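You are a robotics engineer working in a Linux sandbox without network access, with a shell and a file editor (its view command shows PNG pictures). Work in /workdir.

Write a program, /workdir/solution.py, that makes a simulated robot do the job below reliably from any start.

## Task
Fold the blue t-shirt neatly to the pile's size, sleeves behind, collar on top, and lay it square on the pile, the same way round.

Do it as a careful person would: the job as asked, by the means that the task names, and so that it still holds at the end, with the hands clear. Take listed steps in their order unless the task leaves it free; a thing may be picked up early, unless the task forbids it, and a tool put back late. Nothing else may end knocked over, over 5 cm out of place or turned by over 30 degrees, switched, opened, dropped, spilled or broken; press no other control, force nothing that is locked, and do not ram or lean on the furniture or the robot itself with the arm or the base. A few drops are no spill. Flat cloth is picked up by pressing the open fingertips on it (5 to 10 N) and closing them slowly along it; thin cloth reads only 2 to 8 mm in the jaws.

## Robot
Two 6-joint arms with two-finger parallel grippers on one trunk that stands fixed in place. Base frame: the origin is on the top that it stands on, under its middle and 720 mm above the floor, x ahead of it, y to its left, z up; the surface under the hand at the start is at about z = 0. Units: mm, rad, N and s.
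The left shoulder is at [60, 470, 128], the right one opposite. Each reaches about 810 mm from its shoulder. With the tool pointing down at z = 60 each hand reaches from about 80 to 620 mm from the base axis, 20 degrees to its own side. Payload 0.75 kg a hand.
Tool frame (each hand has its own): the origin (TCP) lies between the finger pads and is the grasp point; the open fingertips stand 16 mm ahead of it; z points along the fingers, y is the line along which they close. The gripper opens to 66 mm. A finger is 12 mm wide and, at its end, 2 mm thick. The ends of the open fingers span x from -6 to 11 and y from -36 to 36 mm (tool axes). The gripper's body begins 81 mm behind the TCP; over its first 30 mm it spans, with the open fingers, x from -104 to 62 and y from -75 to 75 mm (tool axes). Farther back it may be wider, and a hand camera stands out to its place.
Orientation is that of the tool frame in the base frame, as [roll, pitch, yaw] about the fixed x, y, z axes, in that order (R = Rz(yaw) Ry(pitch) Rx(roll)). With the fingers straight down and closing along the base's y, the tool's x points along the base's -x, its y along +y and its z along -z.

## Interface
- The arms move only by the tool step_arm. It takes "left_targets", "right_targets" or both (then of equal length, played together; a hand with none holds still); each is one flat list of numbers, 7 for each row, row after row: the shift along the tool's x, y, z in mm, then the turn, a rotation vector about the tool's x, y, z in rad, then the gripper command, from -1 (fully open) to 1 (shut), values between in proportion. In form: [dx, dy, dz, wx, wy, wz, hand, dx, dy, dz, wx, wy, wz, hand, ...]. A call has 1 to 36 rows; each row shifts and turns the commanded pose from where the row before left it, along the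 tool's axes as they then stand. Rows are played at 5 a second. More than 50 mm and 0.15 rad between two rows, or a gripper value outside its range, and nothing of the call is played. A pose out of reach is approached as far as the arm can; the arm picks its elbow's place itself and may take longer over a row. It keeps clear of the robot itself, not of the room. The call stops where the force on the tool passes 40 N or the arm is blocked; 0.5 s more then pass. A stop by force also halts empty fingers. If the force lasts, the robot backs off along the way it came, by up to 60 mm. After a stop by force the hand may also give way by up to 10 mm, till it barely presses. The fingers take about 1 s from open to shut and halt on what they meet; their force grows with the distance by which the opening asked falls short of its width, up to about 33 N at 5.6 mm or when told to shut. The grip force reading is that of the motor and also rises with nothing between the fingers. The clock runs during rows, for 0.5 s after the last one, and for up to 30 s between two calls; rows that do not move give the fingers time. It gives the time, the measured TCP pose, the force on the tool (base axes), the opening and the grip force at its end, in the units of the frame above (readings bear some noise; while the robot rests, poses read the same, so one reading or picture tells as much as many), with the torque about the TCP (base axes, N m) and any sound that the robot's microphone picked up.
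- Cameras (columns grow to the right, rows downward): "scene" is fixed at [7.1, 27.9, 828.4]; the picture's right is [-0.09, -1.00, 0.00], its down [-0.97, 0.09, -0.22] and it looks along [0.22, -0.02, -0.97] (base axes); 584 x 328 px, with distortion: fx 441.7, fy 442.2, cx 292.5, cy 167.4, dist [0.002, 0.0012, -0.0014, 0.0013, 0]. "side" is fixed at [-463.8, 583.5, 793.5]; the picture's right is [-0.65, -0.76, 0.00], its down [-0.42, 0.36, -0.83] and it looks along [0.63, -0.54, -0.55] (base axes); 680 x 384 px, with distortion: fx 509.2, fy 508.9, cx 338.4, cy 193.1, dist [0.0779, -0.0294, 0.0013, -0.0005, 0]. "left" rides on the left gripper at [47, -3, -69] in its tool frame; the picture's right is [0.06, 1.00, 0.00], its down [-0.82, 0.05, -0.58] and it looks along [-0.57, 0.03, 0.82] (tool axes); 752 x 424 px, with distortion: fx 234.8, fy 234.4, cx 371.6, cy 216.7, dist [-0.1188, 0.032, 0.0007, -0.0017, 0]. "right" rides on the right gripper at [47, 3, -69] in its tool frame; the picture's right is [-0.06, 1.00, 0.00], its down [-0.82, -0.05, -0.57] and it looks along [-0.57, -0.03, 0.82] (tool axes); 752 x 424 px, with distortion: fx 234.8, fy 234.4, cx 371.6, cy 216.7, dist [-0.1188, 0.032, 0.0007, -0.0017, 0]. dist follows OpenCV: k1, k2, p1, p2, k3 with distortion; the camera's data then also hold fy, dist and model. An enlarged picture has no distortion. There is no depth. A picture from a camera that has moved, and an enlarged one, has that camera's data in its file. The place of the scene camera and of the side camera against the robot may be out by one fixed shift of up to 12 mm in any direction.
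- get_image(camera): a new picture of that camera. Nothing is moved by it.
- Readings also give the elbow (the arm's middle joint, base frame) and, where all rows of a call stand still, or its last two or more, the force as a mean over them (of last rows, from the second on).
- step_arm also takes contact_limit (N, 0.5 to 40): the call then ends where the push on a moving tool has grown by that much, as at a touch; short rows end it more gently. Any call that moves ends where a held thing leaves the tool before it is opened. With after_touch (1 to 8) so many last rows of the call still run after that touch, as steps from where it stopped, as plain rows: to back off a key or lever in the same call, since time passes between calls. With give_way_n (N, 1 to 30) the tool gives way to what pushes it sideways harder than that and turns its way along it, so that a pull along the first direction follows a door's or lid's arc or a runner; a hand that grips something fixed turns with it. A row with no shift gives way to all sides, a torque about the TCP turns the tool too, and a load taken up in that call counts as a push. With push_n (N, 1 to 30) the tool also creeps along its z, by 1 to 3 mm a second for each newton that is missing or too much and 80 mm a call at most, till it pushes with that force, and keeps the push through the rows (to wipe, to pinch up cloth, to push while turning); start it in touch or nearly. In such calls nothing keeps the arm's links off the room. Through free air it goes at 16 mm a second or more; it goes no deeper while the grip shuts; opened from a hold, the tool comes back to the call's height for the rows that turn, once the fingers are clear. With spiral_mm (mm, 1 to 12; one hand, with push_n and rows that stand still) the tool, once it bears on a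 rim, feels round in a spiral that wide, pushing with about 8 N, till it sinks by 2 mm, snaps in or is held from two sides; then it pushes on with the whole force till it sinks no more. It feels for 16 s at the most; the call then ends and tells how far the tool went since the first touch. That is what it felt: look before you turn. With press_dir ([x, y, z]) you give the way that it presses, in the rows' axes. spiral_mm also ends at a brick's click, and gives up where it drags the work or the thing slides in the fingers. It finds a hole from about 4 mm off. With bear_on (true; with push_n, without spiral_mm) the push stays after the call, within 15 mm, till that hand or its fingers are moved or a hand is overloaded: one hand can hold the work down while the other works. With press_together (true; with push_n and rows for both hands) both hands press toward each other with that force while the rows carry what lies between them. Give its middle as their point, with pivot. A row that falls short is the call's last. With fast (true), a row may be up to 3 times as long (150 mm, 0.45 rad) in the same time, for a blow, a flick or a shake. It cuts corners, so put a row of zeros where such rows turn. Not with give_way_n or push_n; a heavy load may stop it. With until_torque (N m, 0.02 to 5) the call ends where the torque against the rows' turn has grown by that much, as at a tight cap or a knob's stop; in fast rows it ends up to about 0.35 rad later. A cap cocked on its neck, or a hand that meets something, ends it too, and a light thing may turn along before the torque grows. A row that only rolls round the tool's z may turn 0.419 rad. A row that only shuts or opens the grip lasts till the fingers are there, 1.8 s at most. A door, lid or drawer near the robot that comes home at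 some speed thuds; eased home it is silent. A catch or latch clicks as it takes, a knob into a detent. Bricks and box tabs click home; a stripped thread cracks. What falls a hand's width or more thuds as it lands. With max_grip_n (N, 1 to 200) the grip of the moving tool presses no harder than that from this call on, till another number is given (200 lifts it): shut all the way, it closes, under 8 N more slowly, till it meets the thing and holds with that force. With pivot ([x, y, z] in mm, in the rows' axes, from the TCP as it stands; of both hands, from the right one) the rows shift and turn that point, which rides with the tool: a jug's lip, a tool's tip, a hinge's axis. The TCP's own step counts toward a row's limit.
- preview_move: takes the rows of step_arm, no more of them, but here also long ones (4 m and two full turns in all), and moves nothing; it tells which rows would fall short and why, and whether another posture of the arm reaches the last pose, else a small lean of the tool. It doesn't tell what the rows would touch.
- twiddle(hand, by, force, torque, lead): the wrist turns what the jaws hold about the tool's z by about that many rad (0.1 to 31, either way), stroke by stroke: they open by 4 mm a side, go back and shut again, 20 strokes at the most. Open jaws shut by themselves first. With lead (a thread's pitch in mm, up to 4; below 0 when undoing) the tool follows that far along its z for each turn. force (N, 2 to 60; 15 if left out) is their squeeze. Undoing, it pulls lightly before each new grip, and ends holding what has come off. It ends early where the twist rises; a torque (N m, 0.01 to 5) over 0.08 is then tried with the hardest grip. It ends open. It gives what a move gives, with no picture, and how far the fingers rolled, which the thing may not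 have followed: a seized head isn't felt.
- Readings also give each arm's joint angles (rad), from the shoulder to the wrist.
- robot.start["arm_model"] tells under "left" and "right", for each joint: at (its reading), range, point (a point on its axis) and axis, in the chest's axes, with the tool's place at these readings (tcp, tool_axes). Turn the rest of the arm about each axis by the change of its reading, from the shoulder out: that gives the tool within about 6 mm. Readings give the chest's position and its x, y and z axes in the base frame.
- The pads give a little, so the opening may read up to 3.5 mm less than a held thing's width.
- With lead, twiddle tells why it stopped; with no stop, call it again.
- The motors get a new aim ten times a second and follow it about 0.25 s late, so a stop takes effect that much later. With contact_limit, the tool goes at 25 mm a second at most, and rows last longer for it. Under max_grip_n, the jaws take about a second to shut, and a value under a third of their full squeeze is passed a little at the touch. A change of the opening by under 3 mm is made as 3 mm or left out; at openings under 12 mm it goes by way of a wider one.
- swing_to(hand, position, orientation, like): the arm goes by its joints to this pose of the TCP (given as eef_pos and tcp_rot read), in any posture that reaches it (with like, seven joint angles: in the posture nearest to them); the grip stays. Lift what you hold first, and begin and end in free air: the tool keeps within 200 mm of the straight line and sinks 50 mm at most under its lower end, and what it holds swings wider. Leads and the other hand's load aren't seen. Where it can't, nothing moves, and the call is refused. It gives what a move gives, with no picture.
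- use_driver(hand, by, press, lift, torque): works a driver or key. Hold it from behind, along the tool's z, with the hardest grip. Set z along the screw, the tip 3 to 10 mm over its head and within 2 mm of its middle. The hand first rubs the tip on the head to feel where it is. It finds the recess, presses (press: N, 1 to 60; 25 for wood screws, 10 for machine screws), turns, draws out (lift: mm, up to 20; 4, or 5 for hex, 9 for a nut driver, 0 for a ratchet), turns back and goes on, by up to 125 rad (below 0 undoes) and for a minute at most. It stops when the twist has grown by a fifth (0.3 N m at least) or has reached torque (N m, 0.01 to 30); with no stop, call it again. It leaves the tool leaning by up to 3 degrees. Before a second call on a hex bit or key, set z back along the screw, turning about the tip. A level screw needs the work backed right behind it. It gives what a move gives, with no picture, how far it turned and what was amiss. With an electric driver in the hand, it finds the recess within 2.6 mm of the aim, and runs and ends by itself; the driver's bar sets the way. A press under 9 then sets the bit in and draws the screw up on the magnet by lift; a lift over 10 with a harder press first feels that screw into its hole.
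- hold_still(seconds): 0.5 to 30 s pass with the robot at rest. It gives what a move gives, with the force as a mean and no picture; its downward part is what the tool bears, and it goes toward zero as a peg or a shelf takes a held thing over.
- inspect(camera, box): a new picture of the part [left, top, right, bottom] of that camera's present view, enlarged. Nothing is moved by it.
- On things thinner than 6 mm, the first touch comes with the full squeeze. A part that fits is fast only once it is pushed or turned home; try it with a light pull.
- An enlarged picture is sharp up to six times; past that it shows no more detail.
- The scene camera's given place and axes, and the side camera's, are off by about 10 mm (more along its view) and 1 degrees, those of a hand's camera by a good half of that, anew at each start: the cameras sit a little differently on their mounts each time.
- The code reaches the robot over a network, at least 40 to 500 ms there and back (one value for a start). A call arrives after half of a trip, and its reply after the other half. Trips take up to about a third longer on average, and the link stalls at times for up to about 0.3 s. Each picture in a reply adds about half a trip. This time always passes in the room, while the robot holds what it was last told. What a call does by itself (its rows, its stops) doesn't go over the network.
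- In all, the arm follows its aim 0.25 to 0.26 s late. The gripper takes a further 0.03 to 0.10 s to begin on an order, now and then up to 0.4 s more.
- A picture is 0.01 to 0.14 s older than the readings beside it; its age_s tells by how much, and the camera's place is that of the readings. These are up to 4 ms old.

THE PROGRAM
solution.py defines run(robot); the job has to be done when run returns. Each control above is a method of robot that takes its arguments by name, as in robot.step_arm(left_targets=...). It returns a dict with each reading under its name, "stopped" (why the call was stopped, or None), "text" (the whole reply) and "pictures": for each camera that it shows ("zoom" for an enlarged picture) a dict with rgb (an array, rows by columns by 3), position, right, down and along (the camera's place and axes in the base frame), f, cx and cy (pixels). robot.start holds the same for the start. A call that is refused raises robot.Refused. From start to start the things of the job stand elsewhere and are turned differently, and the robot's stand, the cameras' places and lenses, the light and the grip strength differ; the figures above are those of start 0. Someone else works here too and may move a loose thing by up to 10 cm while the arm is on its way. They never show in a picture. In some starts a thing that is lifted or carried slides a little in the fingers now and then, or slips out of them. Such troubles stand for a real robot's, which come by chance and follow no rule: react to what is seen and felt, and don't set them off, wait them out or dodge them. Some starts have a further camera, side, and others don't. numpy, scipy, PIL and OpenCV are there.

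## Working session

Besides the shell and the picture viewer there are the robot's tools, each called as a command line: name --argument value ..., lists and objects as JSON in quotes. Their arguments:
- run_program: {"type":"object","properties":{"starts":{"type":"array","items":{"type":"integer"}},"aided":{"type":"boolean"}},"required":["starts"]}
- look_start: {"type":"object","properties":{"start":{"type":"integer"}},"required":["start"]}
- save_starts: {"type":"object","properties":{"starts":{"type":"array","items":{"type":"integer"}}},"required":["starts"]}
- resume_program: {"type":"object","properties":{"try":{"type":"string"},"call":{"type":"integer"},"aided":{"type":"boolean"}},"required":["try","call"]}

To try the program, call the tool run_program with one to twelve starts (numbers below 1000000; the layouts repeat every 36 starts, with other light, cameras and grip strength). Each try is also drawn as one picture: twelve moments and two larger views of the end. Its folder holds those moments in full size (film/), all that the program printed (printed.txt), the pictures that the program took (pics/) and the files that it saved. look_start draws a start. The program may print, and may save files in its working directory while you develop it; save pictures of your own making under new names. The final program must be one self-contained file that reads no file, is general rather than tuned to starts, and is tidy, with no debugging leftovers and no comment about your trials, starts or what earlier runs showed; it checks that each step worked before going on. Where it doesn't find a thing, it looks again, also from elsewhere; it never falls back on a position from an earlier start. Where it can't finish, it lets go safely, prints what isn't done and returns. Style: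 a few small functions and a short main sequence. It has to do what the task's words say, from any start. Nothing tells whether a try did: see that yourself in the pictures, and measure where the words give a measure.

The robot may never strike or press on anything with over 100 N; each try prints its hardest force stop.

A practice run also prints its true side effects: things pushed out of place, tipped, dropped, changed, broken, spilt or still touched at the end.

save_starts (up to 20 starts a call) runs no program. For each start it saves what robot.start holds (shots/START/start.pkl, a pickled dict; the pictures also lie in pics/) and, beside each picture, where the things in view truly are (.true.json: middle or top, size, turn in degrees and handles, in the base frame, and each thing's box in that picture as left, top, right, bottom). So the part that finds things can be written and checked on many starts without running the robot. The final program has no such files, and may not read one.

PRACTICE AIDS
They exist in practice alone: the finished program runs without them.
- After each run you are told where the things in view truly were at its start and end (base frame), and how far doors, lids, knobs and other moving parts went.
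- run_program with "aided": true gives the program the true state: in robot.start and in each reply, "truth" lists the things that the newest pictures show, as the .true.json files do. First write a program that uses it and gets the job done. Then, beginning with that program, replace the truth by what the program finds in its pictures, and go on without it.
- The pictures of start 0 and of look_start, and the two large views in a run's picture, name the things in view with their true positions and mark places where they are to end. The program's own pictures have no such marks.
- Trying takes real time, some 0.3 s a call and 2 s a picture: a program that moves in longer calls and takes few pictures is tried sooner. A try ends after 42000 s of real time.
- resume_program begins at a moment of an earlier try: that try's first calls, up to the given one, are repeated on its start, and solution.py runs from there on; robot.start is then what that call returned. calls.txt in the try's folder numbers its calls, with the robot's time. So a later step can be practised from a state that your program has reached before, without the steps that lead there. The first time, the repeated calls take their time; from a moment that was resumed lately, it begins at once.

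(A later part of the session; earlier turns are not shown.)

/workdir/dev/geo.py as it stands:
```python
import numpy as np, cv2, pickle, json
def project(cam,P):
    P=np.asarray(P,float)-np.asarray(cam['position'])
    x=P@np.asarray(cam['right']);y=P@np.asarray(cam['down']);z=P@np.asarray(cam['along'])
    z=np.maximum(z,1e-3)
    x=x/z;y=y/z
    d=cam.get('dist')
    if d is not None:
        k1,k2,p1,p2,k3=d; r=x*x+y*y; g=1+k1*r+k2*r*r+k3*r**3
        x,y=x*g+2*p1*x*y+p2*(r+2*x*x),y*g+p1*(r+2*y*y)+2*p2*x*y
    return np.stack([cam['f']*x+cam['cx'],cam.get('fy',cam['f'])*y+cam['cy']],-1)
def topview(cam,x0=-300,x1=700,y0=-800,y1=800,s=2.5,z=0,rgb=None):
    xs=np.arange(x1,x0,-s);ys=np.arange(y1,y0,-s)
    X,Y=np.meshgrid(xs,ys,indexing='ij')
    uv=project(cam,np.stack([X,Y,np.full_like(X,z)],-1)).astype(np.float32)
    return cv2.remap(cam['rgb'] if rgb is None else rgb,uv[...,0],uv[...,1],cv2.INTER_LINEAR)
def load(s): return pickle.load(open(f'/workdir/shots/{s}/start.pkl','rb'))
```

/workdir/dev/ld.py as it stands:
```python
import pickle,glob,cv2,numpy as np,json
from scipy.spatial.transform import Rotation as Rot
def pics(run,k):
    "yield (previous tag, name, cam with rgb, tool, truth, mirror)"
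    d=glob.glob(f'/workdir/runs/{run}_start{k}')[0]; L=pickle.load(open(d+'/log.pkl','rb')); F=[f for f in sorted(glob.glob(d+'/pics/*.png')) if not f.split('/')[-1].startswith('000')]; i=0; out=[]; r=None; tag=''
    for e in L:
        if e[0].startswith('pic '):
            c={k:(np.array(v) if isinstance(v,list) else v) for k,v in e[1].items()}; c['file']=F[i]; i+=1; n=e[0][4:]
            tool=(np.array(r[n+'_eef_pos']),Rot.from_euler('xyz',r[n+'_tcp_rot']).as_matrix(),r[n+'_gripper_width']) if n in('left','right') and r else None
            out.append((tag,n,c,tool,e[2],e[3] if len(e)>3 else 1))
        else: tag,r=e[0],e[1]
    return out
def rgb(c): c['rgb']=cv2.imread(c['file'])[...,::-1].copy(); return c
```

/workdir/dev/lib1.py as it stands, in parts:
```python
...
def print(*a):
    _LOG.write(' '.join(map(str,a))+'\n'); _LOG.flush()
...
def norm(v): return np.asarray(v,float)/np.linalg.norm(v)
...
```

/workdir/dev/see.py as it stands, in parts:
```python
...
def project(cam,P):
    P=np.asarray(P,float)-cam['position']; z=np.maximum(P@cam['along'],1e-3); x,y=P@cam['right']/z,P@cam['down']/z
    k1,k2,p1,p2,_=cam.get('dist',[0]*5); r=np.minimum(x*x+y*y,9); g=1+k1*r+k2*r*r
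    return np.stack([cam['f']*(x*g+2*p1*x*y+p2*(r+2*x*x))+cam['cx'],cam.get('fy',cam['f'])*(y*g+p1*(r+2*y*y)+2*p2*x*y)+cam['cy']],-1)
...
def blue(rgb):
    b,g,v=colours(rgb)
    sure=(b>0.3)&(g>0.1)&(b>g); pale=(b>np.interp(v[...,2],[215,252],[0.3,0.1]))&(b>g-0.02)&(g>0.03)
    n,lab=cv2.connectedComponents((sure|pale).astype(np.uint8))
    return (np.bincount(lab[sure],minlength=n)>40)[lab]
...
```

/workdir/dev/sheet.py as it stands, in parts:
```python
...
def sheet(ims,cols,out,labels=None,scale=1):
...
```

```bash
cd /workdir/dev; cat sheet.py t3.py t4.py t5.py; ls ../runs | head -100; ls ../shots; cat ../runs/012_start0/log.txt | head -150
```

```text
import cv2,numpy as np,sys
def sheet(ims,cols,out,labels=None,scale=1):
    ims=[cv2.resize(i,None,fx=scale,fy=scale,interpolation=cv2.INTER_AREA) if scale!=1 else i.copy() for i in ims]
    h=max(i.shape[0] for i in ims); w=max(i.shape[1] for i in ims)
    rows=(len(ims)+cols-1)//cols
    S=np.zeros((rows*h,cols*w,3),np.uint8)
    for k,i in enumerate(ims):
        if labels: cv2.putText(i,str(labels[k]),(4,16),0,0.55,(0,255,255),2)
        S[k//cols*h:k//cols*h+i.shape[0],k%cols*w:k%cols*w+i.shape[1]]=i
    cv2.imwrite(out,S)
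import pickle,glob,numpy as np,sys
np.set_printoptions(suppress=True,precision=0)
for k in [0,2,3,7,17,4,10,26,20]:
    L=pickle.load(open(f'/workdir/runs/012_start{k}/log.pkl','rb')); tag=None; done=set()
    for e in L:
        if not e[0].startswith('pic'): tag,r=e[0],e[1]; continue
        if tag in('lift','carry','lay') and tag not in done and e[2]:
            t=[t for t in e[2] if 'blue' in t['name']]
            if not t: continue
            done.add(tag); t=t[0]; A,B=np.array(r['left_eef_pos']),np.array(r['right_eef_pos']); c=(A+B)/2; w=(A-B); w[2]=0; w/=np.linalg.norm(w); R=np.array([w,np.cross(w,[0,0,1]),[0,0,1]])
            print(k,tag,'half %.0f dz %.0f w %.1f %.1f'%(np.linalg.norm(A-B)/2,A[2]-B[2],r['left_gripper_width'],r['right_gripper_width']),*[R@(np.array(p)-c) for p in(*t['own_corners'],t['neck'])])
import cv2,numpy as np,pickle,json,glob
from ld import *
from geo import topview,load
from sheet import sheet
exec(open('see.py').read())
ims=[];lab=[]
def mark(im,c,P,col): 
    for p in P: cv2.circle(im,tuple(int(x) for x in project(c,p)),4,col,-1)
for k in [0,3,4,26]:
    s=load(k); t=[t for t in json.load(open(f'/workdir/shots/{k}/pics/000_scene.true.json'))['things'] if 'blue' in t['name']][0]
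    A,B=np.array(t['own_corners'][2:]); ex=(B-A)*(1,1,0); ex/=np.linalg.norm(ex); ey=np.array([-ex[1],ex[0],0]); G=[A+ex*8-ey*14,B+ex*6-ey*10]
    c=s['pictures']['scene']; cx,cy=t['centre'][:2]; a=topview(c,cx-170,cx+170,cy-200,cy+200,0.8,z=10)[...,::-1].copy()
    for p,col in zip([A,B,*G],[(0,0,255)]*2+[(0,255,0)]*2): cv2.circle(a,(int((cy+200-p[1])/0.8),int((cx+170-p[0])/0.8)),4,col,-1)
    ims.append(cv2.resize(a,(500,424))); lab.append(str(k))
    for tag,n,c,tool,tr,m in pics('012',k)[:2]:
        im=cv2.imread(c['file']); mark(im,c,[A,B],(0,0,255)); mark(im,c,G,(0,255,0)); ims.append(im); lab.append(tag+n)
rows=[np.hstack(ims[i:i+3]) for i in range(0,12,3)]
cv2.imwrite('/workdir/view/a.png',np.vstack(rows))
import cv2,numpy as np,pickle,json,glob,sys
from ld import *
from sheet import sheet
exec(open('see.py').read())
def frame(c,O,ev,z=8,box=(-140,140,-40,460),s=0.9):
    eu=np.array([-ev[1],ev[0]]); U,V=np.meshgrid(np.arange(box[0],box[1],s),np.arange(box[2],box[3],s))
    P=O+U[...,None]*eu+V[...,None]*ev; uv=project(c,np.dstack([P,np.full_like(U,z)])).astype(np.float32)
    return cv2.remap(c['rgb'],uv,None,cv2.INTER_LINEAR),cv2.remap(blue(c['rgb']).astype(np.float32),uv,None,cv2.INTER_LINEAR)>0.5
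if __name__=='__main__':
  ims=[];lab=[]
  for k in [0,2,3,7,17,4,26,10]:
    L=pickle.load(open(f'/workdir/runs/012_start{k}/log.pkl','rb')); r=[e for e in L if e[0]=='panel'][0][1]
    A,B=np.array(r['right_eef_pos'][:2]),np.array(r['left_eef_pos'][:2]); ev=(B-A)/np.linalg.norm(B-A); sg=1 if k in(0,2,3,7,17) else -1
    O=A-ev*37-sg*97*np.array([-ev[1],ev[0]])
    c=rgb([p for p in pics('012',k) if p[0]=='park' and p[1]=='scene'][0][2]); a,m=frame(c,O,ev); a=a[:,::sg,::-1].copy(); m=m[:,::sg]
    print(k,[(v,int(np.flatnonzero(m[int((v+40)/0.9)])[0]*0.9-140),int(np.flatnonzero(m[int((v+40)/0.9)])[-1]*0.9-140),int(np.ptp(np.flatnonzero(m[int((v+40)/0.9)]))*0.9)) for v in(50,110,170,230,310,390)])
    for u in(-97,0,97): cv2.line(a,(int((u+140)/0.9),0),(int((u+140)/0.9),600),(0,0,255),1)
    for v in(0,229,422): cv2.line(a,(0,int((v+40)/0.9)),(400,int((v+40)/0.9)),(0,0,255),1)
    ims.append(a); lab.append(str(k))
  sheet(ims,4,'/workdir/view/a.png',lab)
003_start0
004_start0
004_start3
004_start9
005_start0
005_start1
005_start10
005_start14
005_start2
005_start20
005_start26
005_start3
005_start4
005_start6
005_start8
005_start9
006_start0
006_start12
006_start13
006_start14
006_start16
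006_start19
006_start2
006_start21
006_start25
006_start3
006_start35
006_start8
007_start0
007_start12
007_start13
007_start14
007_start16
007_start19
007_start2
007_start21
007_start25
007_start3
007_start35
007_start8
008_start0
008_start12
008_start14
008_start18
008_start2
008_start20
008_start26
008_start29
008_start3
008_start4
008_start8
008_start9
009_start0
009_start10
009_start12
009_start14
009_start2
009_start20
009_start26
009_start3
009_start31
009_start4
009_start8
009_start9
010_start0
010_start10
010_start12
010_start14
010_start2
010_start20
010_start26
010_start3
010_start31
010_start4
010_start8
010_start9
011_start0
011_start10
011_start17
011_start2
011_start20
011_start26
011_start3
011_start31
011_start4
011_start7
011_start8
011_start9
012_start0
012_start10
012_start17
012_start2
012_start20
012_start26
012_start3
012_start31
012_start4
012_start7
012_start8
012_start9
0
1
10
108
11
12
13
14
15
16
17
18
19
2
20
21
22
23
24
25
26
27
28
29
3
30
31
32
33
34
35
36
37
4
5
6
7
72
8
9
K1 False i 0
pre wall 2 clock 1.9 
    N cmd [220. 258. 260.] off [ 2.7 -2.3 -0.3] rot [-0.1  0.  -0.3] tilt 0 F [6.6, -7.7, 4.2] w 66.0 gf 0
    F cmd [ 220. -258.  260.] off [2.  0.4 0.6] rot [ 0.  -0.  -0.1] tilt 0 F [5.1, 7.7, 6.5] w 66.0 gf 0
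over wall 3 clock 5.3 
    N cmd [218. 187. 130.] off [ 1.9 -0.1  4.9] rot [-0.4 -0.8  0.5] tilt 18 F [0.7, -0.6, 4.9] w 44.0 gf 0
    F cmd [234. -35. 130.] off [-1.  -4.6 -0.2] rot [-0.4 -0.2 -0. ] tilt 17 F [-5.2, -10.2, -2.1] w 50.0 gf 0
near wall 1 clock 6.6 
    N cmd [218. 187.  55.] off [ 2.  -1.9  6. ] rot [-0.4 -0.6 -0.3] tilt 18 F [1.4, -1.9, 4.2] w 44.0 gf 0
    F cmd [234. -35.  55.] off [1.3 1.4 6.2] rot [ 0.4 -0.4  0.2] tilt 18 F [0.3, 2.6, 5.7] w 50.0 gf 0
down wall 20 clock 8.1 
    N cmd [218. 187.  14.] off [ 2.1 -2.3  5.6] rot [-0.7 -0.6 -0.1] tilt 18 F [0.7, -1.6, 7.8] w 44.0 gf 1
    F cmd [234. -35.  14.] off [1.7 2.1 5.7] rot [ 0.5 -0.4  0.1] tilt 18 F [1.1, 2.0, 4.8] w 50.0 gf 0
close wall 80 clock 10.5 
    N cmd [218. 187.  14.] off [ 2.  -2.8  5.2] rot [-0.7 -0.6 -0.1] tilt 18 F [-3.2, 0.7, 5.4] w 3.0 gf 33
    F cmd [234. -35.  14.] off [1.1 1.5 4. ] rot [ 0.4 -0.4  0.1] tilt 18 F [-1.8, -1.8, 2.0] w 3.2 gf 34
lift1 wall 115 clock 14.8 
    N cmd [160. 358. 320.] off [-0.3  0.7  1.9] rot [-0.7 -0.2  0. ] tilt 24 F [2.9, -1.0, 6.1] w 3.0 gf 33
    F cmd [160. -98. 320.] off [-1.  -1.1  2.4] rot [ 0.6 -0.1  0.2] tilt 23 F [1.7, 5.4, 5.7] w 3.2 gf 33
lay1 wall 53 clock 17.3 
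    N cmd [385. 340.  70.] off [ 1.1 -2.6  5.4] rot [-0.5 -0.4  0. ] tilt 18 F [2.3, -0.2, 4.6] w 3.0 gf 33
    F cmd [385. -98. 140.] off [-3.4 -1.1 -0.5] rot [0.  0.6 0.2] tilt 23 F [-10.7, -7.1, -2.3] w 3.2 gf 33
open wall 39 clock 19.6 
    N cmd [385. 340. 130.] off [-2.3 -1.  -7.7] rot [-0.1  1.  -0.2] tilt 17 F [1.1, 0.5, -8.0] w 30.0 gf 0
look wall 25 clock 21.2 
    N cmd [280. 300. 300.] off [ 0.6 -0.3 -4.9] rot [-0.1  0.4 -0.3] tilt 0 F [0.3, 0.3, -6.1] w 66.0 gf 0
    TRUTH [[195.0, 275.0, 2.0], [153.0, -23.0, 4.0], [383.0, -108.0, 135.0], [423.0, 297.0, 1.0]] neck [414.  55.   2.] open 0.6 top 165.0 {}
up wall 13 clock 22.2 
    N cmd [280. 300. 300.] off [ 0.7  0.5 -3.6] rot [ 0.1  0.3 -0.2] tilt 0 F [-0.2, 0.6, -7.2] w 66.0 gf 0
over wall 46 clock 25.2 
    N cmd [185.  33. 150.] off [-0.3  4.   0.1] rot [ 0.6 -0.3 -0.2] tilt 6 F [-3.3, 12.1, -2.5] w 66.0 gf 0
    fit 0.97 moved [2. 8.] turn 0
over wall 12 clock 26.2 
    N cmd [183.  42. 110.] off [ 0.9 -1.   5.1] rot [-0.4 -0.5 -0.4] tilt 6 F [0.7, -1.5, 5.1] w 66.0 gf 0
    fit 0.96 moved [-1.  1.] turn 0
over wall 15 clock 27.4 
    N cmd [177.  43.  62.] off [ 2.  -0.7  4.2] rot [-0.4 -0.5 -0.1] tilt 6 F [0.0, -2.3, 4.1] w 66.0 gf 0
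    fit 0.85 moved [-3. -1.] turn 0
    target [174.2  42.3] off guess [-2.  8.]
down wall 17 clock 29.2 
    N cmd [174.  42.  14.] off [ 3.6 -2.9  8. ] rot [-0.9 -0.7 -0.2] tilt 15 F [-0.7, -1.3, 10.6] w 40.2 gf 0
close wall 55 clock 31.2 
    N cmd [174.  42.  14.] off [ 4.1 -2.7  7. ] rot [-0.8 -0.8 -0.3] tilt 15 F [0.3, -0.8, 8.9] w 3.4 gf 33
    cross -1
lift2 wall 127 clock 37.4 
    N cmd [447. 198. 480.] off [-1.7  0.9 -1.4] rot [-0.2  0.6  0.1] tilt 44 F [-11.7, 7.7, -16.3] w 3.2 gf 32
    F cmd [ 442. -120.  405.] off [-2.9 -2.   1.3] rot [0.1 0.5 0.2] tilt 36 F [-9.9, -8.0, -10.3] w 3.2 gf 33
lay2 wall 57 clock 41.8 
    N cmd [302. 360. 150.] off [ 2.4 -1.  -0.8] rot [-0.1  0.1  0.1] tilt 0 F [8.4, -4.6, 1.9] w 3.2 gf 33
    F cmd [122. 105.  70.] off [-2.6 -1.1  0.3] rot [-0.1 -0.3  0.6] tilt 0 F [-3.1, -27.5, -3.0] w 3.2 gf 33
open wall 23 clock 44.0 
    F cmd [122. 105. 130.] off [ -1.6  -0.7 -17.4] rot [-2.1 -0.1  0.1] tilt 3 F [-0.4, 2.9, -7.0] w 30.2 gf 0
aside wall 34 clock 47.2 
    F cmd [242. -20. 170.] off [-0.1  2.7 -6.7] rot [-1.   0.1 -0.3] tilt 1 F [8.4, 20.2, 4.2] w 66.0 gf 0
    TRUTH [[368.0, 350.0, 2.0], [299.0, 391.0, 88.0], [75.0, 138.0, 12.0], [488.0, 118.0, 1.0]] neck [276.  -7.   3.] open 0.68 top 144.0 {}
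up wall 9 clock 48.1 
    F cmd [242. -20. 170.] off [-0.3  2.3 -7.1] rot [-1.   0.1 -0.1] tilt 1 F [7.4, 19.5, 4.0] w 66.0 gf 0
over wall 11 clock 49.1 
    F cmd [247.  39. 150.] off [ 0.3 -3.3  2. ] rot [-0.7 -0.2  0.2] tilt 5 F [-7.3, -18.1, -4.6] w 66.0 gf 0
    fit 0.96 moved [-48.  -4.] turn -15
over wall 14 clock 50.5 
    F cmd [208.  37. 110.] off [-0.7  0.5 -8.9] rot [-1.3  0.1  0.4] tilt 4 F [6.6, 22.9, 0.8] w 66.0 gf 0
    fit 0.97 moved [ 7. -1.] turn 3
over wall 12 clock 51.7 
    F cmd [212.  30.  62.] off [-0.5  0.7  3.6] rot [-0.  -0.4 -0. ] tilt 6 F [1.3, 6.7, 3.0] w 66.0 gf 0
    fit 0.98 moved [-5.  3.] turn 0
    target [207.2  33.4] off guess [-39.8   3.4]
down wall 19 clock 53.5 
    F cmd [207.  33.  14.] off [1.8 1.1 6.9] rot [ 0.5 -0.5  0.1] tilt 12 F [0.6, 2.9, 5.2] w 44.0 gf 0
close wall 60 clock 59.1 
    F cmd [207.  33.  14.] off [1.2 0.2 3.5] rot [ 0.1 -0.4  0.1] tilt 12 F [-1.7, -7.0, 1.3] w 0.2 gf 0
    cross -0
again wall 14 clock 60.3 
    F cmd [207.  33.  40.] off [ -1.4  -4.4 -13.3] rot [-1.5  0.2  0.1] tilt 10 F [0.7, -0.1, -7.5] w 43.6 gf 0
down wall 18 clock 61.9 
    F cmd [209.  40.  12.] off [1.  1.3 7. ] rot [ 0.4 -0.4  0. ] tilt 12 F [1.5, 2.3, 4.7] w 43.6 gf 0
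close wall 24 clock 63.9 
    F cmd [209.  40.  12.] off [0.6 0.2 4.1] rot [ 0.3 -0.4  0.1] tilt 12 F [-2.9, -8.7, 0.7] w 0.0 gf 26
    cross -0
again wall 15 clock 65.1 
    F cmd [209.  40.  40.] off [ -1.9  -4.5 -13.2] rot [-1.5  0.4  0.1] tilt 10 F [-0.8, -0.6, -6.6] w 44.2 gf 0
down wall 19 clock 66.7 
    F cmd [210.  47.  10.] off [0.7 1.8 7. ] rot [ 0.7 -0.2 -0. ] tilt 12 F [1.1, 2.5, 5.6] w 44.2 gf 0
close wall 26 clock 68.9 
    F cmd [210.  47.  10.] off [0.8 1.3 6. ] rot [ 0.6 -0.2 -0. ] tilt 12 F [-0.7, -2.8, 3.9] w 2.8 gf 33
    cross -0
lift3 wall 34 clock 71.5 
    N cmd [280. 348. 390.] off [-0.8  2.8 -1.9] rot [-0.1  0.  -0.1] tilt 12 F [-6.7, 2.5, -11.0] w 3.2 gf 32
    F cmd [280. -20. 390.] off [  0.6   2.2 -10.1] rot [-1.4  0.9 -0.4] tilt 28 F [-0.2, -0.5, -8.1] w 2.8 gf 33
    strip at [360. -90.]
top wall 21 clock 73.5 
    N cmd [160. 277. 370.] off [ 1.4  1.  -0.2] rot [ 0.  -0.5 -0.5] tilt 9 F [4.3, -5.5, 9.9] w 3.2 gf 32
    F cmd [256. -80. 370.] off [ 0.   2.3 -3.5] rot [-0.3 -0.  -0.4] tilt 12 F [7.1, 12.7, 10.0] w 2.8 gf 33
    TRUTH [[159.0, 279.0, 108.0], [134.0, 285.0, 300.0], [193.0, -56.0, 218.0], [282.0, -33.0, 41.0]] neck [ 270. -116.  286.] open 0.18 top 371.0 {}
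flap wall 32 clock 76.9 
    N cmd [378. 335. 200.] off [ 0.3 -1.3  4.3] rot [-0.5 -0.7 -0.5] tilt 9 F [1.5, -0.6, 4.9] w 3.2 gf 33
    F cmd [473. -21. 200.] off [-1.4  1.1  3.2] rot [ 0.2  0.3 -0.2] tilt 23 F [5.9, 6.8, 5.4] w 2.8 gf 33
    TRUTH [[309.0, 317.0, 3.0], [354.0, 341.0, 135.0], [424.0, 3.0, 54.0], [318.0, -17.0, 4.0]] neck [500. -52. 126.] open 0.3 top 209.0 {}
    flap off {'N': np.float64(-19.0771342159835), 'F': np.float64(-31.324905588343157)} v -15.668417400120632 -18.617014786592136
panel wall 40 clock 80.8 
    N cmd [184. 283.  28.] off [ 3.8 -4.3  4. ] rot [-0.8 -0.4 -0.1] tilt 30 F [1.8, -1.9, 3.7] w 3.2 gf 32
    F cmd [291. -70.  28.] off [ 1.3  0.3 -2.2] rot [-0.3  0.4  0.1] tilt 29 F [5.8, 12.1, -3.4] w 2.8 gf 34
    TRUTH [[293.0, 319.0, 1.0], [232.0, 313.0, 2.0], [364.0, -9.0, 14.0], [313.0, -24.0, 1.0]] neck [372. -93.   2.] open 0.52 top 26.0 {}
open wall 22 clock 83.8 
    N cmd [164. 278. 130.] off [ 2.4  3.  -2.8] rot [ 0.5 -0.6  0. ] tilt 31 F [2.1, -0.3, -7.5] w 30.0 gf 0
    F cmd [272. -75. 130.] off [-1.2 -3.8 -8.6] rot [-1.   0.5 -0. ] tilt 29 F [0.2, 0.0, -7.6] w 29.8 gf 0
look wall 1 clock 86.0 
    N cmd [328. 323. 330.] off [-0.4  1.8  0.4] rot [-0.4 -0.1  0.1] tilt 0 F [-7.3, 4.5, -9.8] w 66.0 gf 0
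    F cmd [396. -98. 330.] off [ 1.9  0.2 -8.7] rot [-0.9  0.7  0. ] tilt 15 F [13.4, 14.8, 9.9] w 65.8 gf 0
    TRUTH [[293.0, 319.0, 2.0], [233.0, 311.0, 2.0], [366.0, -8.0, 13.0], [313.0, -24.0, 1.0]] neck [372. -92.   2.] open 0.52 top 28.0 {}
park wall 3 clock 90.4 
    N cmd [330. 540. 280.] off [ 0.8 -0.4  0.6] rot [-0.9 -0.3 -0.3] tilt 1 F [0.9, -0.4, 4.6] w 66.0 gf 0
    F cmd [ 330. -376.  280.] off [ 0.9 -0.7 -0.8] rot [0.5 0.6 0.2] tilt 1 F [10.1, 3.4, 7.7] w 65.8 gf 0
    TRUTH [[293.0, 319.0, 2.0], [233.0, 311.0, 2.0], [366.0, -8.0, 13.0], [313.0, -24.0, 1.0]] neck [372. -92.   2.] open 0.52 top 28.0 {}
    strip [[-22.0, 409.0], [38.0, 418.0], [3.0, 75.0], [58.0, 75.0], [22.0, -8.0]]
over wall 4 clock 96.3 
    N cmd [391. 168. 130.] off [1.7 0.8 1.6] rot [0.2 0.1 0.3] tilt 32 F [-15.6, 9.5, -1.9] w 44.0 gf 0
    F cmd [253. 126. 130.] off [-1.  -1.   1.1] rot [-0.2  0.1  0. ] tilt 32 F [-0.6, -0.6, 0.9] w 44.0 gf 0
near wall 1 clock 97.5 
    N cmd [391. 168.  55.] off [ 2.8 -0.9  7.5] rot [-0.5 -0.3  0.1] tilt 31 F [2.1, -1.3, 4.5] w 44.0 gf 0
    F cmd [253. 126.  55.] off [0.5 0.1 6.9] rot [ 0.3 -0.1 -0.4] tilt 32 F [-0.1, 4.0, 4.9] w 44.0 gf 0
down wall 9 clock 99.0 
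    N cmd [391. 168.  13.] off [ 3.6 -2.2  7.3] rot [-0.3 -0.3  0. ] tilt 31 F [3.3, -0.6, 7.1] w 44.0 gf 0
    F cmd [253. 126.  13.] off [ 1.4  2.9 13.3] rot [ 0.8 -0.6 -0. ] tilt 32 F [-1.0, 5.3, 8.7] w 44.0 gf 0
close wall 36 clock 101.2 
    N cmd [391. 168.  13.] off [ 3.3 -2.   6.8] rot [-0.7 -0.2  0.3] tilt 32 F [-3.0, 2.3, 6.9] w 4.6 gf 32
    F cmd [253. 126.  13.] off [ 4.6  2.  12.7] rot [ 0.9 -1.1  0. ] tilt 33 F [-0.3, -2.1, 6.3] w 4.4 gf 33
    cross [1, 1]
lift wall 52 clock 104.2 
    N cmd [423.  63. 273.] off [  3.9  -2.3 -10.9] rot [ 0.9  1.5 -0.1] tilt 27 F [22.1, -17.5, 9.6] w 4.2 gf 31
    F cmd [285.  21. 273.] off [ -0.2   1.2 -14.1] rot [-1.5  0.2 -0.3] tilt 31 F [1.2, 1.3, -6.8] w 4.4 gf 32
    TRUTH [[439.0, 54.0, 77.0], [269.0, 33.0, 65.0], [336.0, 45.0, 57.0], [371.0, 58.0, 62.0]] neck [358.  -2.  16.] open 0.13 top 265.0 {}
carry wall 64 clock 109.0 
    N cmd [ 426. -118.  256.] off [-1.3 -0.4  1.3] rot [ 0.5 -0.6 -0.3] tilt 53 F [-13.8, 19.3, -8.2] w 4.2 gf 30
    F cmd [ 456. -259.  256.] off [ 3.3 -2.3 -7. ] rot [ 0.4  1.4 -0.7] tilt 15 F [18.2, 6.8, 7.4] w 4.0 gf 31
    TRUTH [[425.0, -130.0, 76.0], [449.0, -294.0, 66.0], [432.0, -234.0, 49.0], [408.0, -183.0, 62.0]] neck [ 453. -200.   13.] open 0.13 top 267.0 {}
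lay wall 76 clock 113.7 
    N cmd [ 159. -175.   78.] off [ 3.8 -1.6  4.5] rot [-0.1 -0.9 -0. ] tilt 46 F [1.2, -2.0, 4.9] w 4.2 gf 31
    F cmd [ 189. -316.   78.] off [1.6 0.1 2.2] rot [ 0.6 -0.2 -0.3] tilt 15 F [7.2, 4.1, 2.4] w 4.0 gf 31
    TRUTH [[316.0, -147.0, 56.0], [335.0, -325.0, 10.0], [364.0, -251.0, 46.0], [350.0, -203.0, 54.0]] neck [ 407. -234.   33.] open 0.34 top 89.0 {}
open wall 33 clock 116.0 
    N cmd [ 145. -178.  130.] off [  1.1   1.6 -22.2] rot [ 2.  -0.5  0. ] tilt 44 F [-0.3, -0.8, -6.5] w 30.2 gf 0
    F cmd [ 175. -319.  130.] off [-2.8 -2.1 -3.1] rot [ 0.2  0.4 -0.2] tilt 15 F [0.5, -0.5, -8.3] w 30.0 gf 0
park wall 3 clock 120.3 
    N cmd [330. 540. 280.] off [-2.1 -0.7 -3.5] rot [-1.2 -0.1 -0.2] tilt 1 F [-7.7, -1.7, -6.8] w 66.0 gf 0
look wall 1 clock 122.1 
    F cmd [ 340. -313.  330.] off [-3.1 -2.9 -2.4] rot [0.9 0.4 0.3] tilt 1 F [-8.1, -4.3, -8.5] w 66.0 gf 0
    TRUTH [[317.0, -146.0, 56.0], [335.0, -325.0, 10.0], [364.0, -250.0, 45.0], [350.0, -203.0, 53.0]] neck [ 407. -234.   32.] open 0.34 top 80.0 {}
park wall 2 clock 125.7 
    F cmd [ 330. -376.  280.] off [ 0.5 -1.2 -0.3] rot [0.5 0.5 0.4] tilt 1 F [8.9, 3.8, 6.9] w 66.0 gf 0
```

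```bash
cd /workdir; cat runs/012_start9/log.txt | cut -c1-220 | head -150; cat shots/0/pics/000_scene.true.json
```

```text
K1 False i 7
pre wall 1 clock 1.6 
    N cmd [220. 258. 260.] off [1.2 0.1 0.6] rot [0.4 0.1 0. ] tilt 0 F [6.4, 7.2, 5.8] w 65.9 gf 0
    F cmd [ 220. -258.  260.] off [2.3 1.9 0.2] rot [ 0.4 -0.4  0.2] tilt 1 F [4.7, -7.6, 3.1] w 65.9 gf 0
over wall 3 clock 5.3 
    N cmd [216. 190. 130.] off [2.9 0.  3.3] rot [-0.2 -0.8  0.1] tilt 17 F [0.5, 0.0, 4.7] w 44.1 gf 0
    F cmd [171. -28. 130.] off [-0.5 -3.5  0. ] rot [-0.5 -0.4 -0.1] tilt 17 F [-2.6, 10.3, -1.2] w 50.0 gf 0
near wall 1 clock 6.7 
    N cmd [216. 190.  55.] off [ 2.2 -0.6  3.6] rot [-0.2 -0.6  0. ] tilt 17 F [0.4, 1.1, 4.3] w 44.1 gf 0
    F cmd [171. -28.  55.] off [1.5 0.8 8.4] rot [ 0.2 -0.6  0.2] tilt 17 F [0.1, -1.4, 5.5] w 50.0 gf 0
down wall 33 clock 8.3 
    N cmd [216. 190.  14.] off [ 4.  -3.8  7.7] rot [-1.  -1.   0.2] tilt 18 F [-0.4, -1.5, 15.9] w 43.9 gf 0
    F cmd [171. -28.  14.] off [1.9 1.3 6. ] rot [ 0.3 -0.8  0.2] tilt 18 F [0.6, -1.0, 5.8] w 50.0 gf 0
close wall 82 clock 10.8 
    N cmd [216. 190.  14.] off [ 7.8 -4.7  7.9] rot [-1.5 -1.5  0.5] tilt 18 F [1.1, -1.6, 12.3] w 4.0 gf 26
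    F cmd [171. -28.  14.] off [4.3 1.  5.4] rot [ 0.5 -0.8  0.1] tilt 18 F [0.1, 0.6, 6.0] w 2.1 gf 33
lift1 wall 128 clock 15.0 
    N cmd [375. 358. 320.] off [-1.7 -1.3  3.6] rot [-1.1 -0.4 -0.8] tilt 24 F [1.0, 2.4, 5.1] w 3.8 gf 25
    F cmd [375. -98. 320.] off [-4.6  2.   6.3] rot [ 1.  -0.1  0.5] tilt 24 F [1.1, -2.6, 5.6] w 2.1 gf 33
lay1 wall 68 clock 17.6 
    N cmd [190. 340.  70.] off [ 1.1 -1.7  3.7] rot [-0.7 -0.7 -0.3] tilt 18 F [0.6, 0.5, 3.7] w 3.8 gf 25
    F cmd [150. -98. 140.] off [ 0.8  0.2 -2.3] rot [-0.3 -0.  -0. ] tilt 23 F [4.5, -13.0, 0.5] w 2.1 gf 33
open wall 55 clock 20.3 
    N cmd [190. 340. 130.] off [-0.6  1.1 -4. ] rot [-0.3  0.4  0.1] tilt 17 F [2.2, 0.1, -6.6] w 29.8 gf 0
look wall 27 clock 21.9 
    N cmd [280. 300. 300.] off [-2.9 -1.3 -2.7] rot [-0.2  0.   0.1] tilt 0 F [-5.6, -4.4, -5.8] w 65.7 gf 0
    TRUTH [[302.0, 299.0, 2.0], [400.0, 15.0, 5.0], [155.0, -104.0, 135.0], [157.0, 281.0, 12.0]] neck [127.  46.   2.] open 0.54 top 158.0 {}
up wall 13 clock 23.1 
    N cmd [280. 300. 300.] off [-2.6 -0.9 -1.4] rot [-0.1  0.   0.1] tilt 0 F [-5.9, -5.0, -8.1] w 65.7 gf 0
over wall 41 clock 25.7 
    N cmd [358.  64. 150.] off [ 0.4  3.  -0.1] rot [ 0.3 -0.4  0.5] tilt 5 F [-10.7, -13.4, -4.6] w 65.7 gf 0
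    fit 0.97 moved [-8.  2.] turn -3
over wall 10 clock 26.8 
    N cmd [355.  68. 110.] off [ 1.3 -0.1  4.4] rot [ 0.  -0.2  0.4] tilt 6 F [3.1, 4.2, 4.1] w 65.7 gf 0
    fit 0.97 moved [1. 1.] turn 0
over wall 10 clock 28.0 
    N cmd [361.  71.  62.] off [ 1.5 -2.   6.4] rot [ 0.  -0.4  0.1] tilt 5 F [1.5, 1.7, 4.2] w 65.7 gf 0
    fit 0.83 moved [1. 3.] turn 0
    target [361.8  73.8] off guess [-4.5  7. ]
down wall 30 clock 29.9 
    N cmd [362.  74.  14.] off [ 2.8 -2.5  8. ] rot [-0.3 -0.5  0. ] tilt 14 F [2.9, 3.5, 9.0] w 39.7 gf 0
close wall 65 clock 32.3 
    N cmd [362.  74.  14.] off [ 2.6 -2.6  7.9] rot [-0.4 -0.4  0. ] tilt 14 F [-6.5, -5.8, 6.5] w 2.9 gf 33
    cross 0
lift2 wall 99 clock 37.5 
    N cmd [117. 198. 480.] off [-3.  -2.8 -0.5] rot [ 0.2 -0.7 -0.3] tilt 22 F [1.5, 7.9, 12.2] w 2.7 gf 32
    F cmd [ 122. -120.  405.] off [-0.4  3.8 -2.6] rot [-0.1 -0.6 -0. ] tilt 9 F [3.0, -15.0, 12.3] w 1.9 gf 33
lay2 wall 49 clock 41.4 
    N cmd [262. 360. 150.] off [ 1.  -0.3  5.2] rot [-0.2 -0.6  0.1] tilt 1 F [-0.3, 0.9, 4.9] w 2.7 gf 32
    F cmd [442. 105.  70.] off [0.4 1.1 6.7] rot [ 0.1 -0.2  0.2] tilt 33 F [0.5, -2.0, 4.6] w 1.9 gf 33
open wall 23 clock 43.6 
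    F cmd [442. 105. 130.] off [ -0.5   0.5 -21.1] rot [-1.8  1.2  0.3] tilt 34 F [1.3, -2.8, -6.1] w 29.8 gf 0
aside wall 33 clock 46.8 
    F cmd [322. -20. 170.] off [  2.8   1.7 -10.3] rot [-1.2  0.6  0.2] tilt 1 F [14.3, -23.4, 3.9] w 65.9 gf 0
    TRUTH [[211.0, 364.0, 2.0], [254.0, 381.0, 103.0], [476.0, 155.0, -11.0], [93.0, 103.0, 8.0]] neck [294.   2.   2.] open 0.67 top 151.0 {}
up wall 9 clock 47.8 
    F cmd [322. -20. 170.] off [  2.5   1.4 -10.7] rot [-1.2  0.6  0.2] tilt 1 F [11.4, -18.8, 3.1] w 65.9 gf 0
over wall 10 clock 48.9 
    F cmd [317.  39. 150.] off [0.4 0.  1.1] rot [-0.4 -0.1  0.3] tilt 5 F [-10.4, 20.6, -5.9] w 65.9 gf 0
    fit 0.96 moved [68. 36.] turn 15
over wall 15 clock 50.4 
    F cmd [376.  77. 110.] off [-1.2 -0.   2.1] rot [-0.3 -0.  -0.2] tilt 19 F [-6.5, 10.8, 0.9] w 65.9 gf 0
    fit 0.73 moved [27. 21.] turn 6
over wall 12 clock 51.7 
    F cmd [400.  96.  62.] off [-1.7 -1.1  0.6] rot [-0.6  0.3  0.1] tilt 22 F [-13.5, 20.1, -0.6] w 65.9 gf 0
    fit 0.75 moved [13. 11.] turn 0
    target [413.4 106.6] off guess [96.4 76.6]
down wall 19 clock 53.5 
    F cmd [413. 107.  14.] off [ 1.5  3.  14. ] rot [ 0.9 -0.6 -0.1] tilt 27 F [-13.2, 19.4, 6.0] w 43.7 gf 0
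close wall 54 clock 59.1 
    F cmd [413. 107.  14.] off [-2.   5.3  8.8] rot [ 0.8 -0.5  0.2] tilt 27 F [6.7, -11.1, 7.6] w 0.0 gf 6
    cross -16
again wall 13 clock 60.4 
    F cmd [413. 107.  40.] off [ 0.3 -1.1 -8.5] rot [-1.   0.4  0.1] tilt 26 F [-7.4, 11.3, -3.6] w 44.3 gf 0
down wall 18 clock 62.0 
    F cmd [411. 113.  12.] off [ 2.1  3.6 16.4] rot [ 1.2 -0.9 -0.2] tilt 29 F [-12.4, 18.4, 7.7] w 44.3 gf 0
close wall 52 clock 67.6 
    F cmd [411. 113.  12.] off [-2.3  6.  10.7] rot [ 0.7 -0.3  0.2] tilt 28 F [-10.9, 15.4, 5.2] w 0.0 gf 2
    cross -16
again wall 12 clock 68.9 
    F cmd [411. 113.  40.] off [  0.8  -1.4 -11.6] rot [-0.9  0.5 -0.4] tilt 27 F [-1.2, 2.6, -4.1] w 44.3 gf 0
down wall 17 clock 70.5 
    F cmd [408. 120.  10.] off [ 3.8  4.7 19.2] rot [ 1.6 -0.7 -0.2] tilt 31 F [10.1, -15.3, 13.1] w 44.3 gf 0
close wall 24 clock 72.7 
    F cmd [408. 120.  10.] off [-1.8  6.6 12.7] rot [ 1.3 -0.5  0.4] tilt 31 F [10.3, -17.1, 9.6] w 0.0 gf 16
    cross -18
again wall 13 clock 74.0 
    F cmd [408. 120.  40.] off [  0.9   0.7 -10.5] rot [-0.7  0.5 -0. ] tilt 30 F [17.2, -26.2, 0.3] w 44.3 gf 0
WARN {('lay1', 'baseN'): -11, ('open', 'baseN'): -3}
total wall 1067 began 00:27:56
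{"time_s": 0.0, "things": [{"name": "blue t-shirt", "centre": [229.0, 65.0, 25.0], "corners": [[153.0, 161.0, 9.0], [161.0, -6.0, 26.0], [325.0, -29.0, 5.0], [229.0, 211.0, 10.0]], "top_z": 73.0, "own_corners": [[196.0, 89.0, 2.0], [222.0, 31.0, 39.0], [220.0, -44.0, 18.0], [208.0, 180.0, 1.0]], "lies_open": 0.23, "neck": [329.0, -20.0, 5.0], "box": [186, 112, 321, 208]}, {"name": "folded t-shirt", "centre": [280.0, -223.0, 31.0], "size": [189.0, 229.0, 21.0], "yaw": -78.0, "tilt": 0, "foot_top_z": [21.0, 42.0], "box": [352, 68, 468, 186]}, {"name": "folded t-shirt", "centre": [290.0, -211.0, 10.0], "size": [189.0, 229.0, 21.0], "yaw": -81.0, "tilt": 0, "foot_top_z": [-2.0, 22.0], "box": [347, 82, 385, 185]}]}
```

View /workdir/start0/pics/000_scene.png

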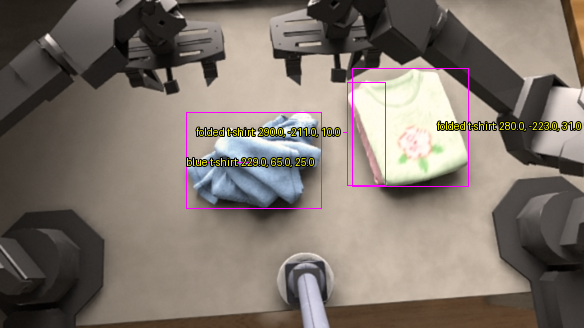

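```bash
cd /workdir/dev; cat > h1.py <<'E'
import cv2,numpy as np,pickle,json,glob
from geo import load
from sheet import sheet
exec(open('see.py').read())
def truth(k): return [t for t in json.load(open(f'/workdir/shots/{k}/pics/000_scene.true.json'))['things'] if 'blue' in t['name']][0]
def fr(c,A,ex,z=10,s=1.0):
    ey=np.array([-ex[1],ex[0]]); U,V=np.meshgrid(np.arange(-70,300,s),np.arange(150,-150,-s))
    P=A+U[...,None]*ex+V[...,None]*ey; uv=project(c,np.dstack([P,np.full_like(U,z)])).astype(np.float32)
    return cv2.remap(c['rgb'],uv,None,cv2.INTER_LINEAR),cv2.remap(blue(c['rgb']).astype(np.float32),uv,None,cv2.INTER_LINEAR)
if __name__=='__main__':
  ims=[];lab=[]
  for k in range(36):
    t=truth(k); A,B=np.array(t['own_corners'][2:])[:,:2]; ex=(B-A)/np.linalg.norm(B-A); ey=np.array([-ex[1],ex[0]])
    print(k,'ang %.0f len %.0f'%(np.degrees(np.arctan2(ex[1],ex[0])),np.linalg.norm(B-A)),'A',A,'B',B,[ (np.array([ex,ey])@(np.array(p[:2])-A)).round().tolist() for p in (*t['own_corners'][:2],t['neck'],t['centre'])])
    a,m=fr(load(k)['pictures']['scene'],A,ex); a=a[...,::-1].copy()
    cv2.circle(a,(70,150),3,(0,0,255),-1); cv2.circle(a,(int(70+np.linalg.norm(B-A)),150),3,(0,0,255),-1)
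    ims.append(a); lab.append(str(k))
  sheet(ims,6,'/workdir/view/a.png',lab,0.8)
E
python3 h1.py
```

```text
0 ang 93 len 224 A [220. -44.] B [208. 180.] [[134.0, 17.0], [75.0, -6.0], [18.0, -110.0], [108.0, -15.0]]
1 ang 117 len 225 A [299. -32.] B [197. 168.] [[134.0, 17.0], [75.0, -6.0], [19.0, -110.0], [109.0, -14.0]]
2 ang 124 len 225 A [294. -79.] B [169. 108.] [[135.0, 17.0], [75.0, -6.0], [18.0, -110.0], [110.0, -14.0]]
3 ang 89 len 224 A [200. -94.] B [203. 130.] [[134.0, 17.0], [74.0, -6.0], [18.0, -110.0], [108.0, -15.0]]
4 ang -70 len 226 A [178.  46.] B [ 255. -166.] [[135.0, 17.0], [76.0, -5.0], [19.0, -109.0], [109.0, -14.0]]
5 ang -61 len 224 A [122. -58.] B [ 229. -255.] [[134.0, 17.0], [75.0, -5.0], [19.0, -110.0], [108.0, -14.0]]
6 ang 111 len 225 A [274. -36.] B [193. 174.] [[135.0, 16.0], [75.0, -8.0], [20.0, -112.0], [109.0, -15.0]]
7 ang 128 len 224 A [302. -60.] B [164. 117.] [[134.0, 17.0], [75.0, -5.0], [19.0, -110.0], [108.0, -14.0]]
8 ang 117 len 225 A [295. -22.] B [194. 179.] [[135.0, 16.0], [75.0, -5.0], [18.0, -110.0], [108.0, -14.0]]
9 ang -79 len 224 A [183.  38.] B [ 225. -182.] [[135.0, 17.0], [74.0, -5.0], [19.0, -109.0], [108.0, -15.0]]
10 ang -92 len 224 A [212.  36.] B [ 203. -188.] [[134.0, 16.0], [74.0, -5.0], [17.0, -109.0], [108.0, -15.0]]
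11 ang -94 len 225 A [221. -16.] B [ 205. -240.] [[134.0, 17.0], [75.0, -6.0], [18.0, -110.0], [108.0, -14.0]]
12 ang 133 len 225 A [318. -13.] B [164. 151.] [[135.0, 18.0], [75.0, -5.0], [19.0, -110.0], [109.0, -14.0]]
13 ang 117 len 225 A [183.   5.] B [ 80. 205.] [[134.0, 16.0], [75.0, -6.0], [19.0, -110.0], [109.0, -14.0]]
14 ang 85 len 225 A [176. -40.] B [196. 184.] [[135.0, 17.0], [75.0, -5.0], [19.0, -110.0], [109.0, -14.0]]
15 ang 131 len 225 A [315. -24.] B [167. 145.] [[135.0, 17.0], [75.0, -5.0], [19.0, -109.0], [109.0, -14.0]]
16 ang 130 len 224 A [218.  16.] B [ 73. 187.] [[134.0, 17.0], [75.0, -6.0], [19.0, -109.0], [109.0, -14.0]]
17 ang 117 len 225 A [322. -16.] B [221. 185.] [[134.0, 17.0], [75.0, -5.0], [18.0, -110.0], [108.0, -14.0]]
18 ang -87 len 224 A [168.  10.] B [ 181. -214.] [[134.0, 17.0], [75.0, -5.0], [19.0, -109.0], [108.0, -14.0]]
19 ang 133 len 224 A [287.  28.] B [134. 192.] [[134.0, 17.0], [74.0, -5.0], [18.0, -110.0], [109.0, -14.0]]
20 ang -78 len 224 A [221.  94.] B [ 269. -125.] [[134.0, 17.0], [74.0, -6.0], [19.0, -111.0], [108.0, -15.0]]
21 ang 90 len 224 A [215. -47.] B [216. 177.] [[134.0, 17.0], [74.0, -6.0], [17.0, -110.0], [108.0, -15.0]]
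22 ang 115 len 225 A [317. -97.] B [223. 107.] [[135.0, 17.0], [74.0, -6.0], [19.0, -110.0], [109.0, -15.0]]
23 ang 110 len 224 A [229. -58.] B [152. 152.] [[134.0, 17.0], [75.0, -5.0], [18.0, -110.0], [108.0, -14.0]]
24 ang 121 len 224 A [303. -22.] B [189. 171.] [[134.0, 17.0], [74.0, -6.0], [19.0, -110.0], [109.0, -14.0]]
25 ang 93 len 224 A [165.  15.] B [155. 239.] [[134.0, 17.0], [75.0, -5.0], [19.0, -110.0], [108.0, -15.0]]
26 ang -92 len 225 A [193.  16.] B [ 186. -209.] [[135.0, 17.0], [75.0, -6.0], [19.0, -110.0], [109.0, -15.0]]
27 ang -94 len 225 A [248.  19.] B [ 231. -205.] [[134.0, 17.0], [75.0, -5.0], [18.0, -110.0], [108.0, -14.0]]
28 ang -80 len 225 A [172.  32.] B [ 212. -189.] [[134.0, 17.0], [74.0, -5.0], [19.0, -109.0], [108.0, -14.0]]
29 ang -74 len 224 A [186. 101.] B [ 249. -114.] [[134.0, 17.0], [75.0, -5.0], [19.0, -110.0], [108.0, -14.0]]
30 ang -86 len 225 A [237.  72.] B [ 253. -152.] [[135.0, 16.0], [76.0, -6.0], [19.0, -110.0], [109.0, -15.0]]
31 ang -69 len 225 A [162.  84.] B [ 242. -126.] [[134.0, 17.0], [75.0, -5.0], [18.0, -110.0], [108.0, -13.0]]
32 ang -79 len 224 A [204.  41.] B [ 247. -179.] [[134.0, 17.0], [74.0, -5.0], [18.0, -111.0], [108.0, -15.0]]
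33 ang -57 len 223 A [113. -26.] B [ 234. -213.] [[132.0, 17.0], [73.0, -5.0], [17.0, -110.0], [107.0, -15.0]]
34 ang 107 len 225 A [209. -34.] B [143. 181.] [[134.0, 17.0], [75.0, -5.0], [19.0, -109.0], [109.0, -14.0]]
35 ang 120 len 224 A [282. -92.] B [170. 102.] [[135.0, 17.0], [74.0, -6.0], [18.0, -110.0], [108.0, -14.0]]
```

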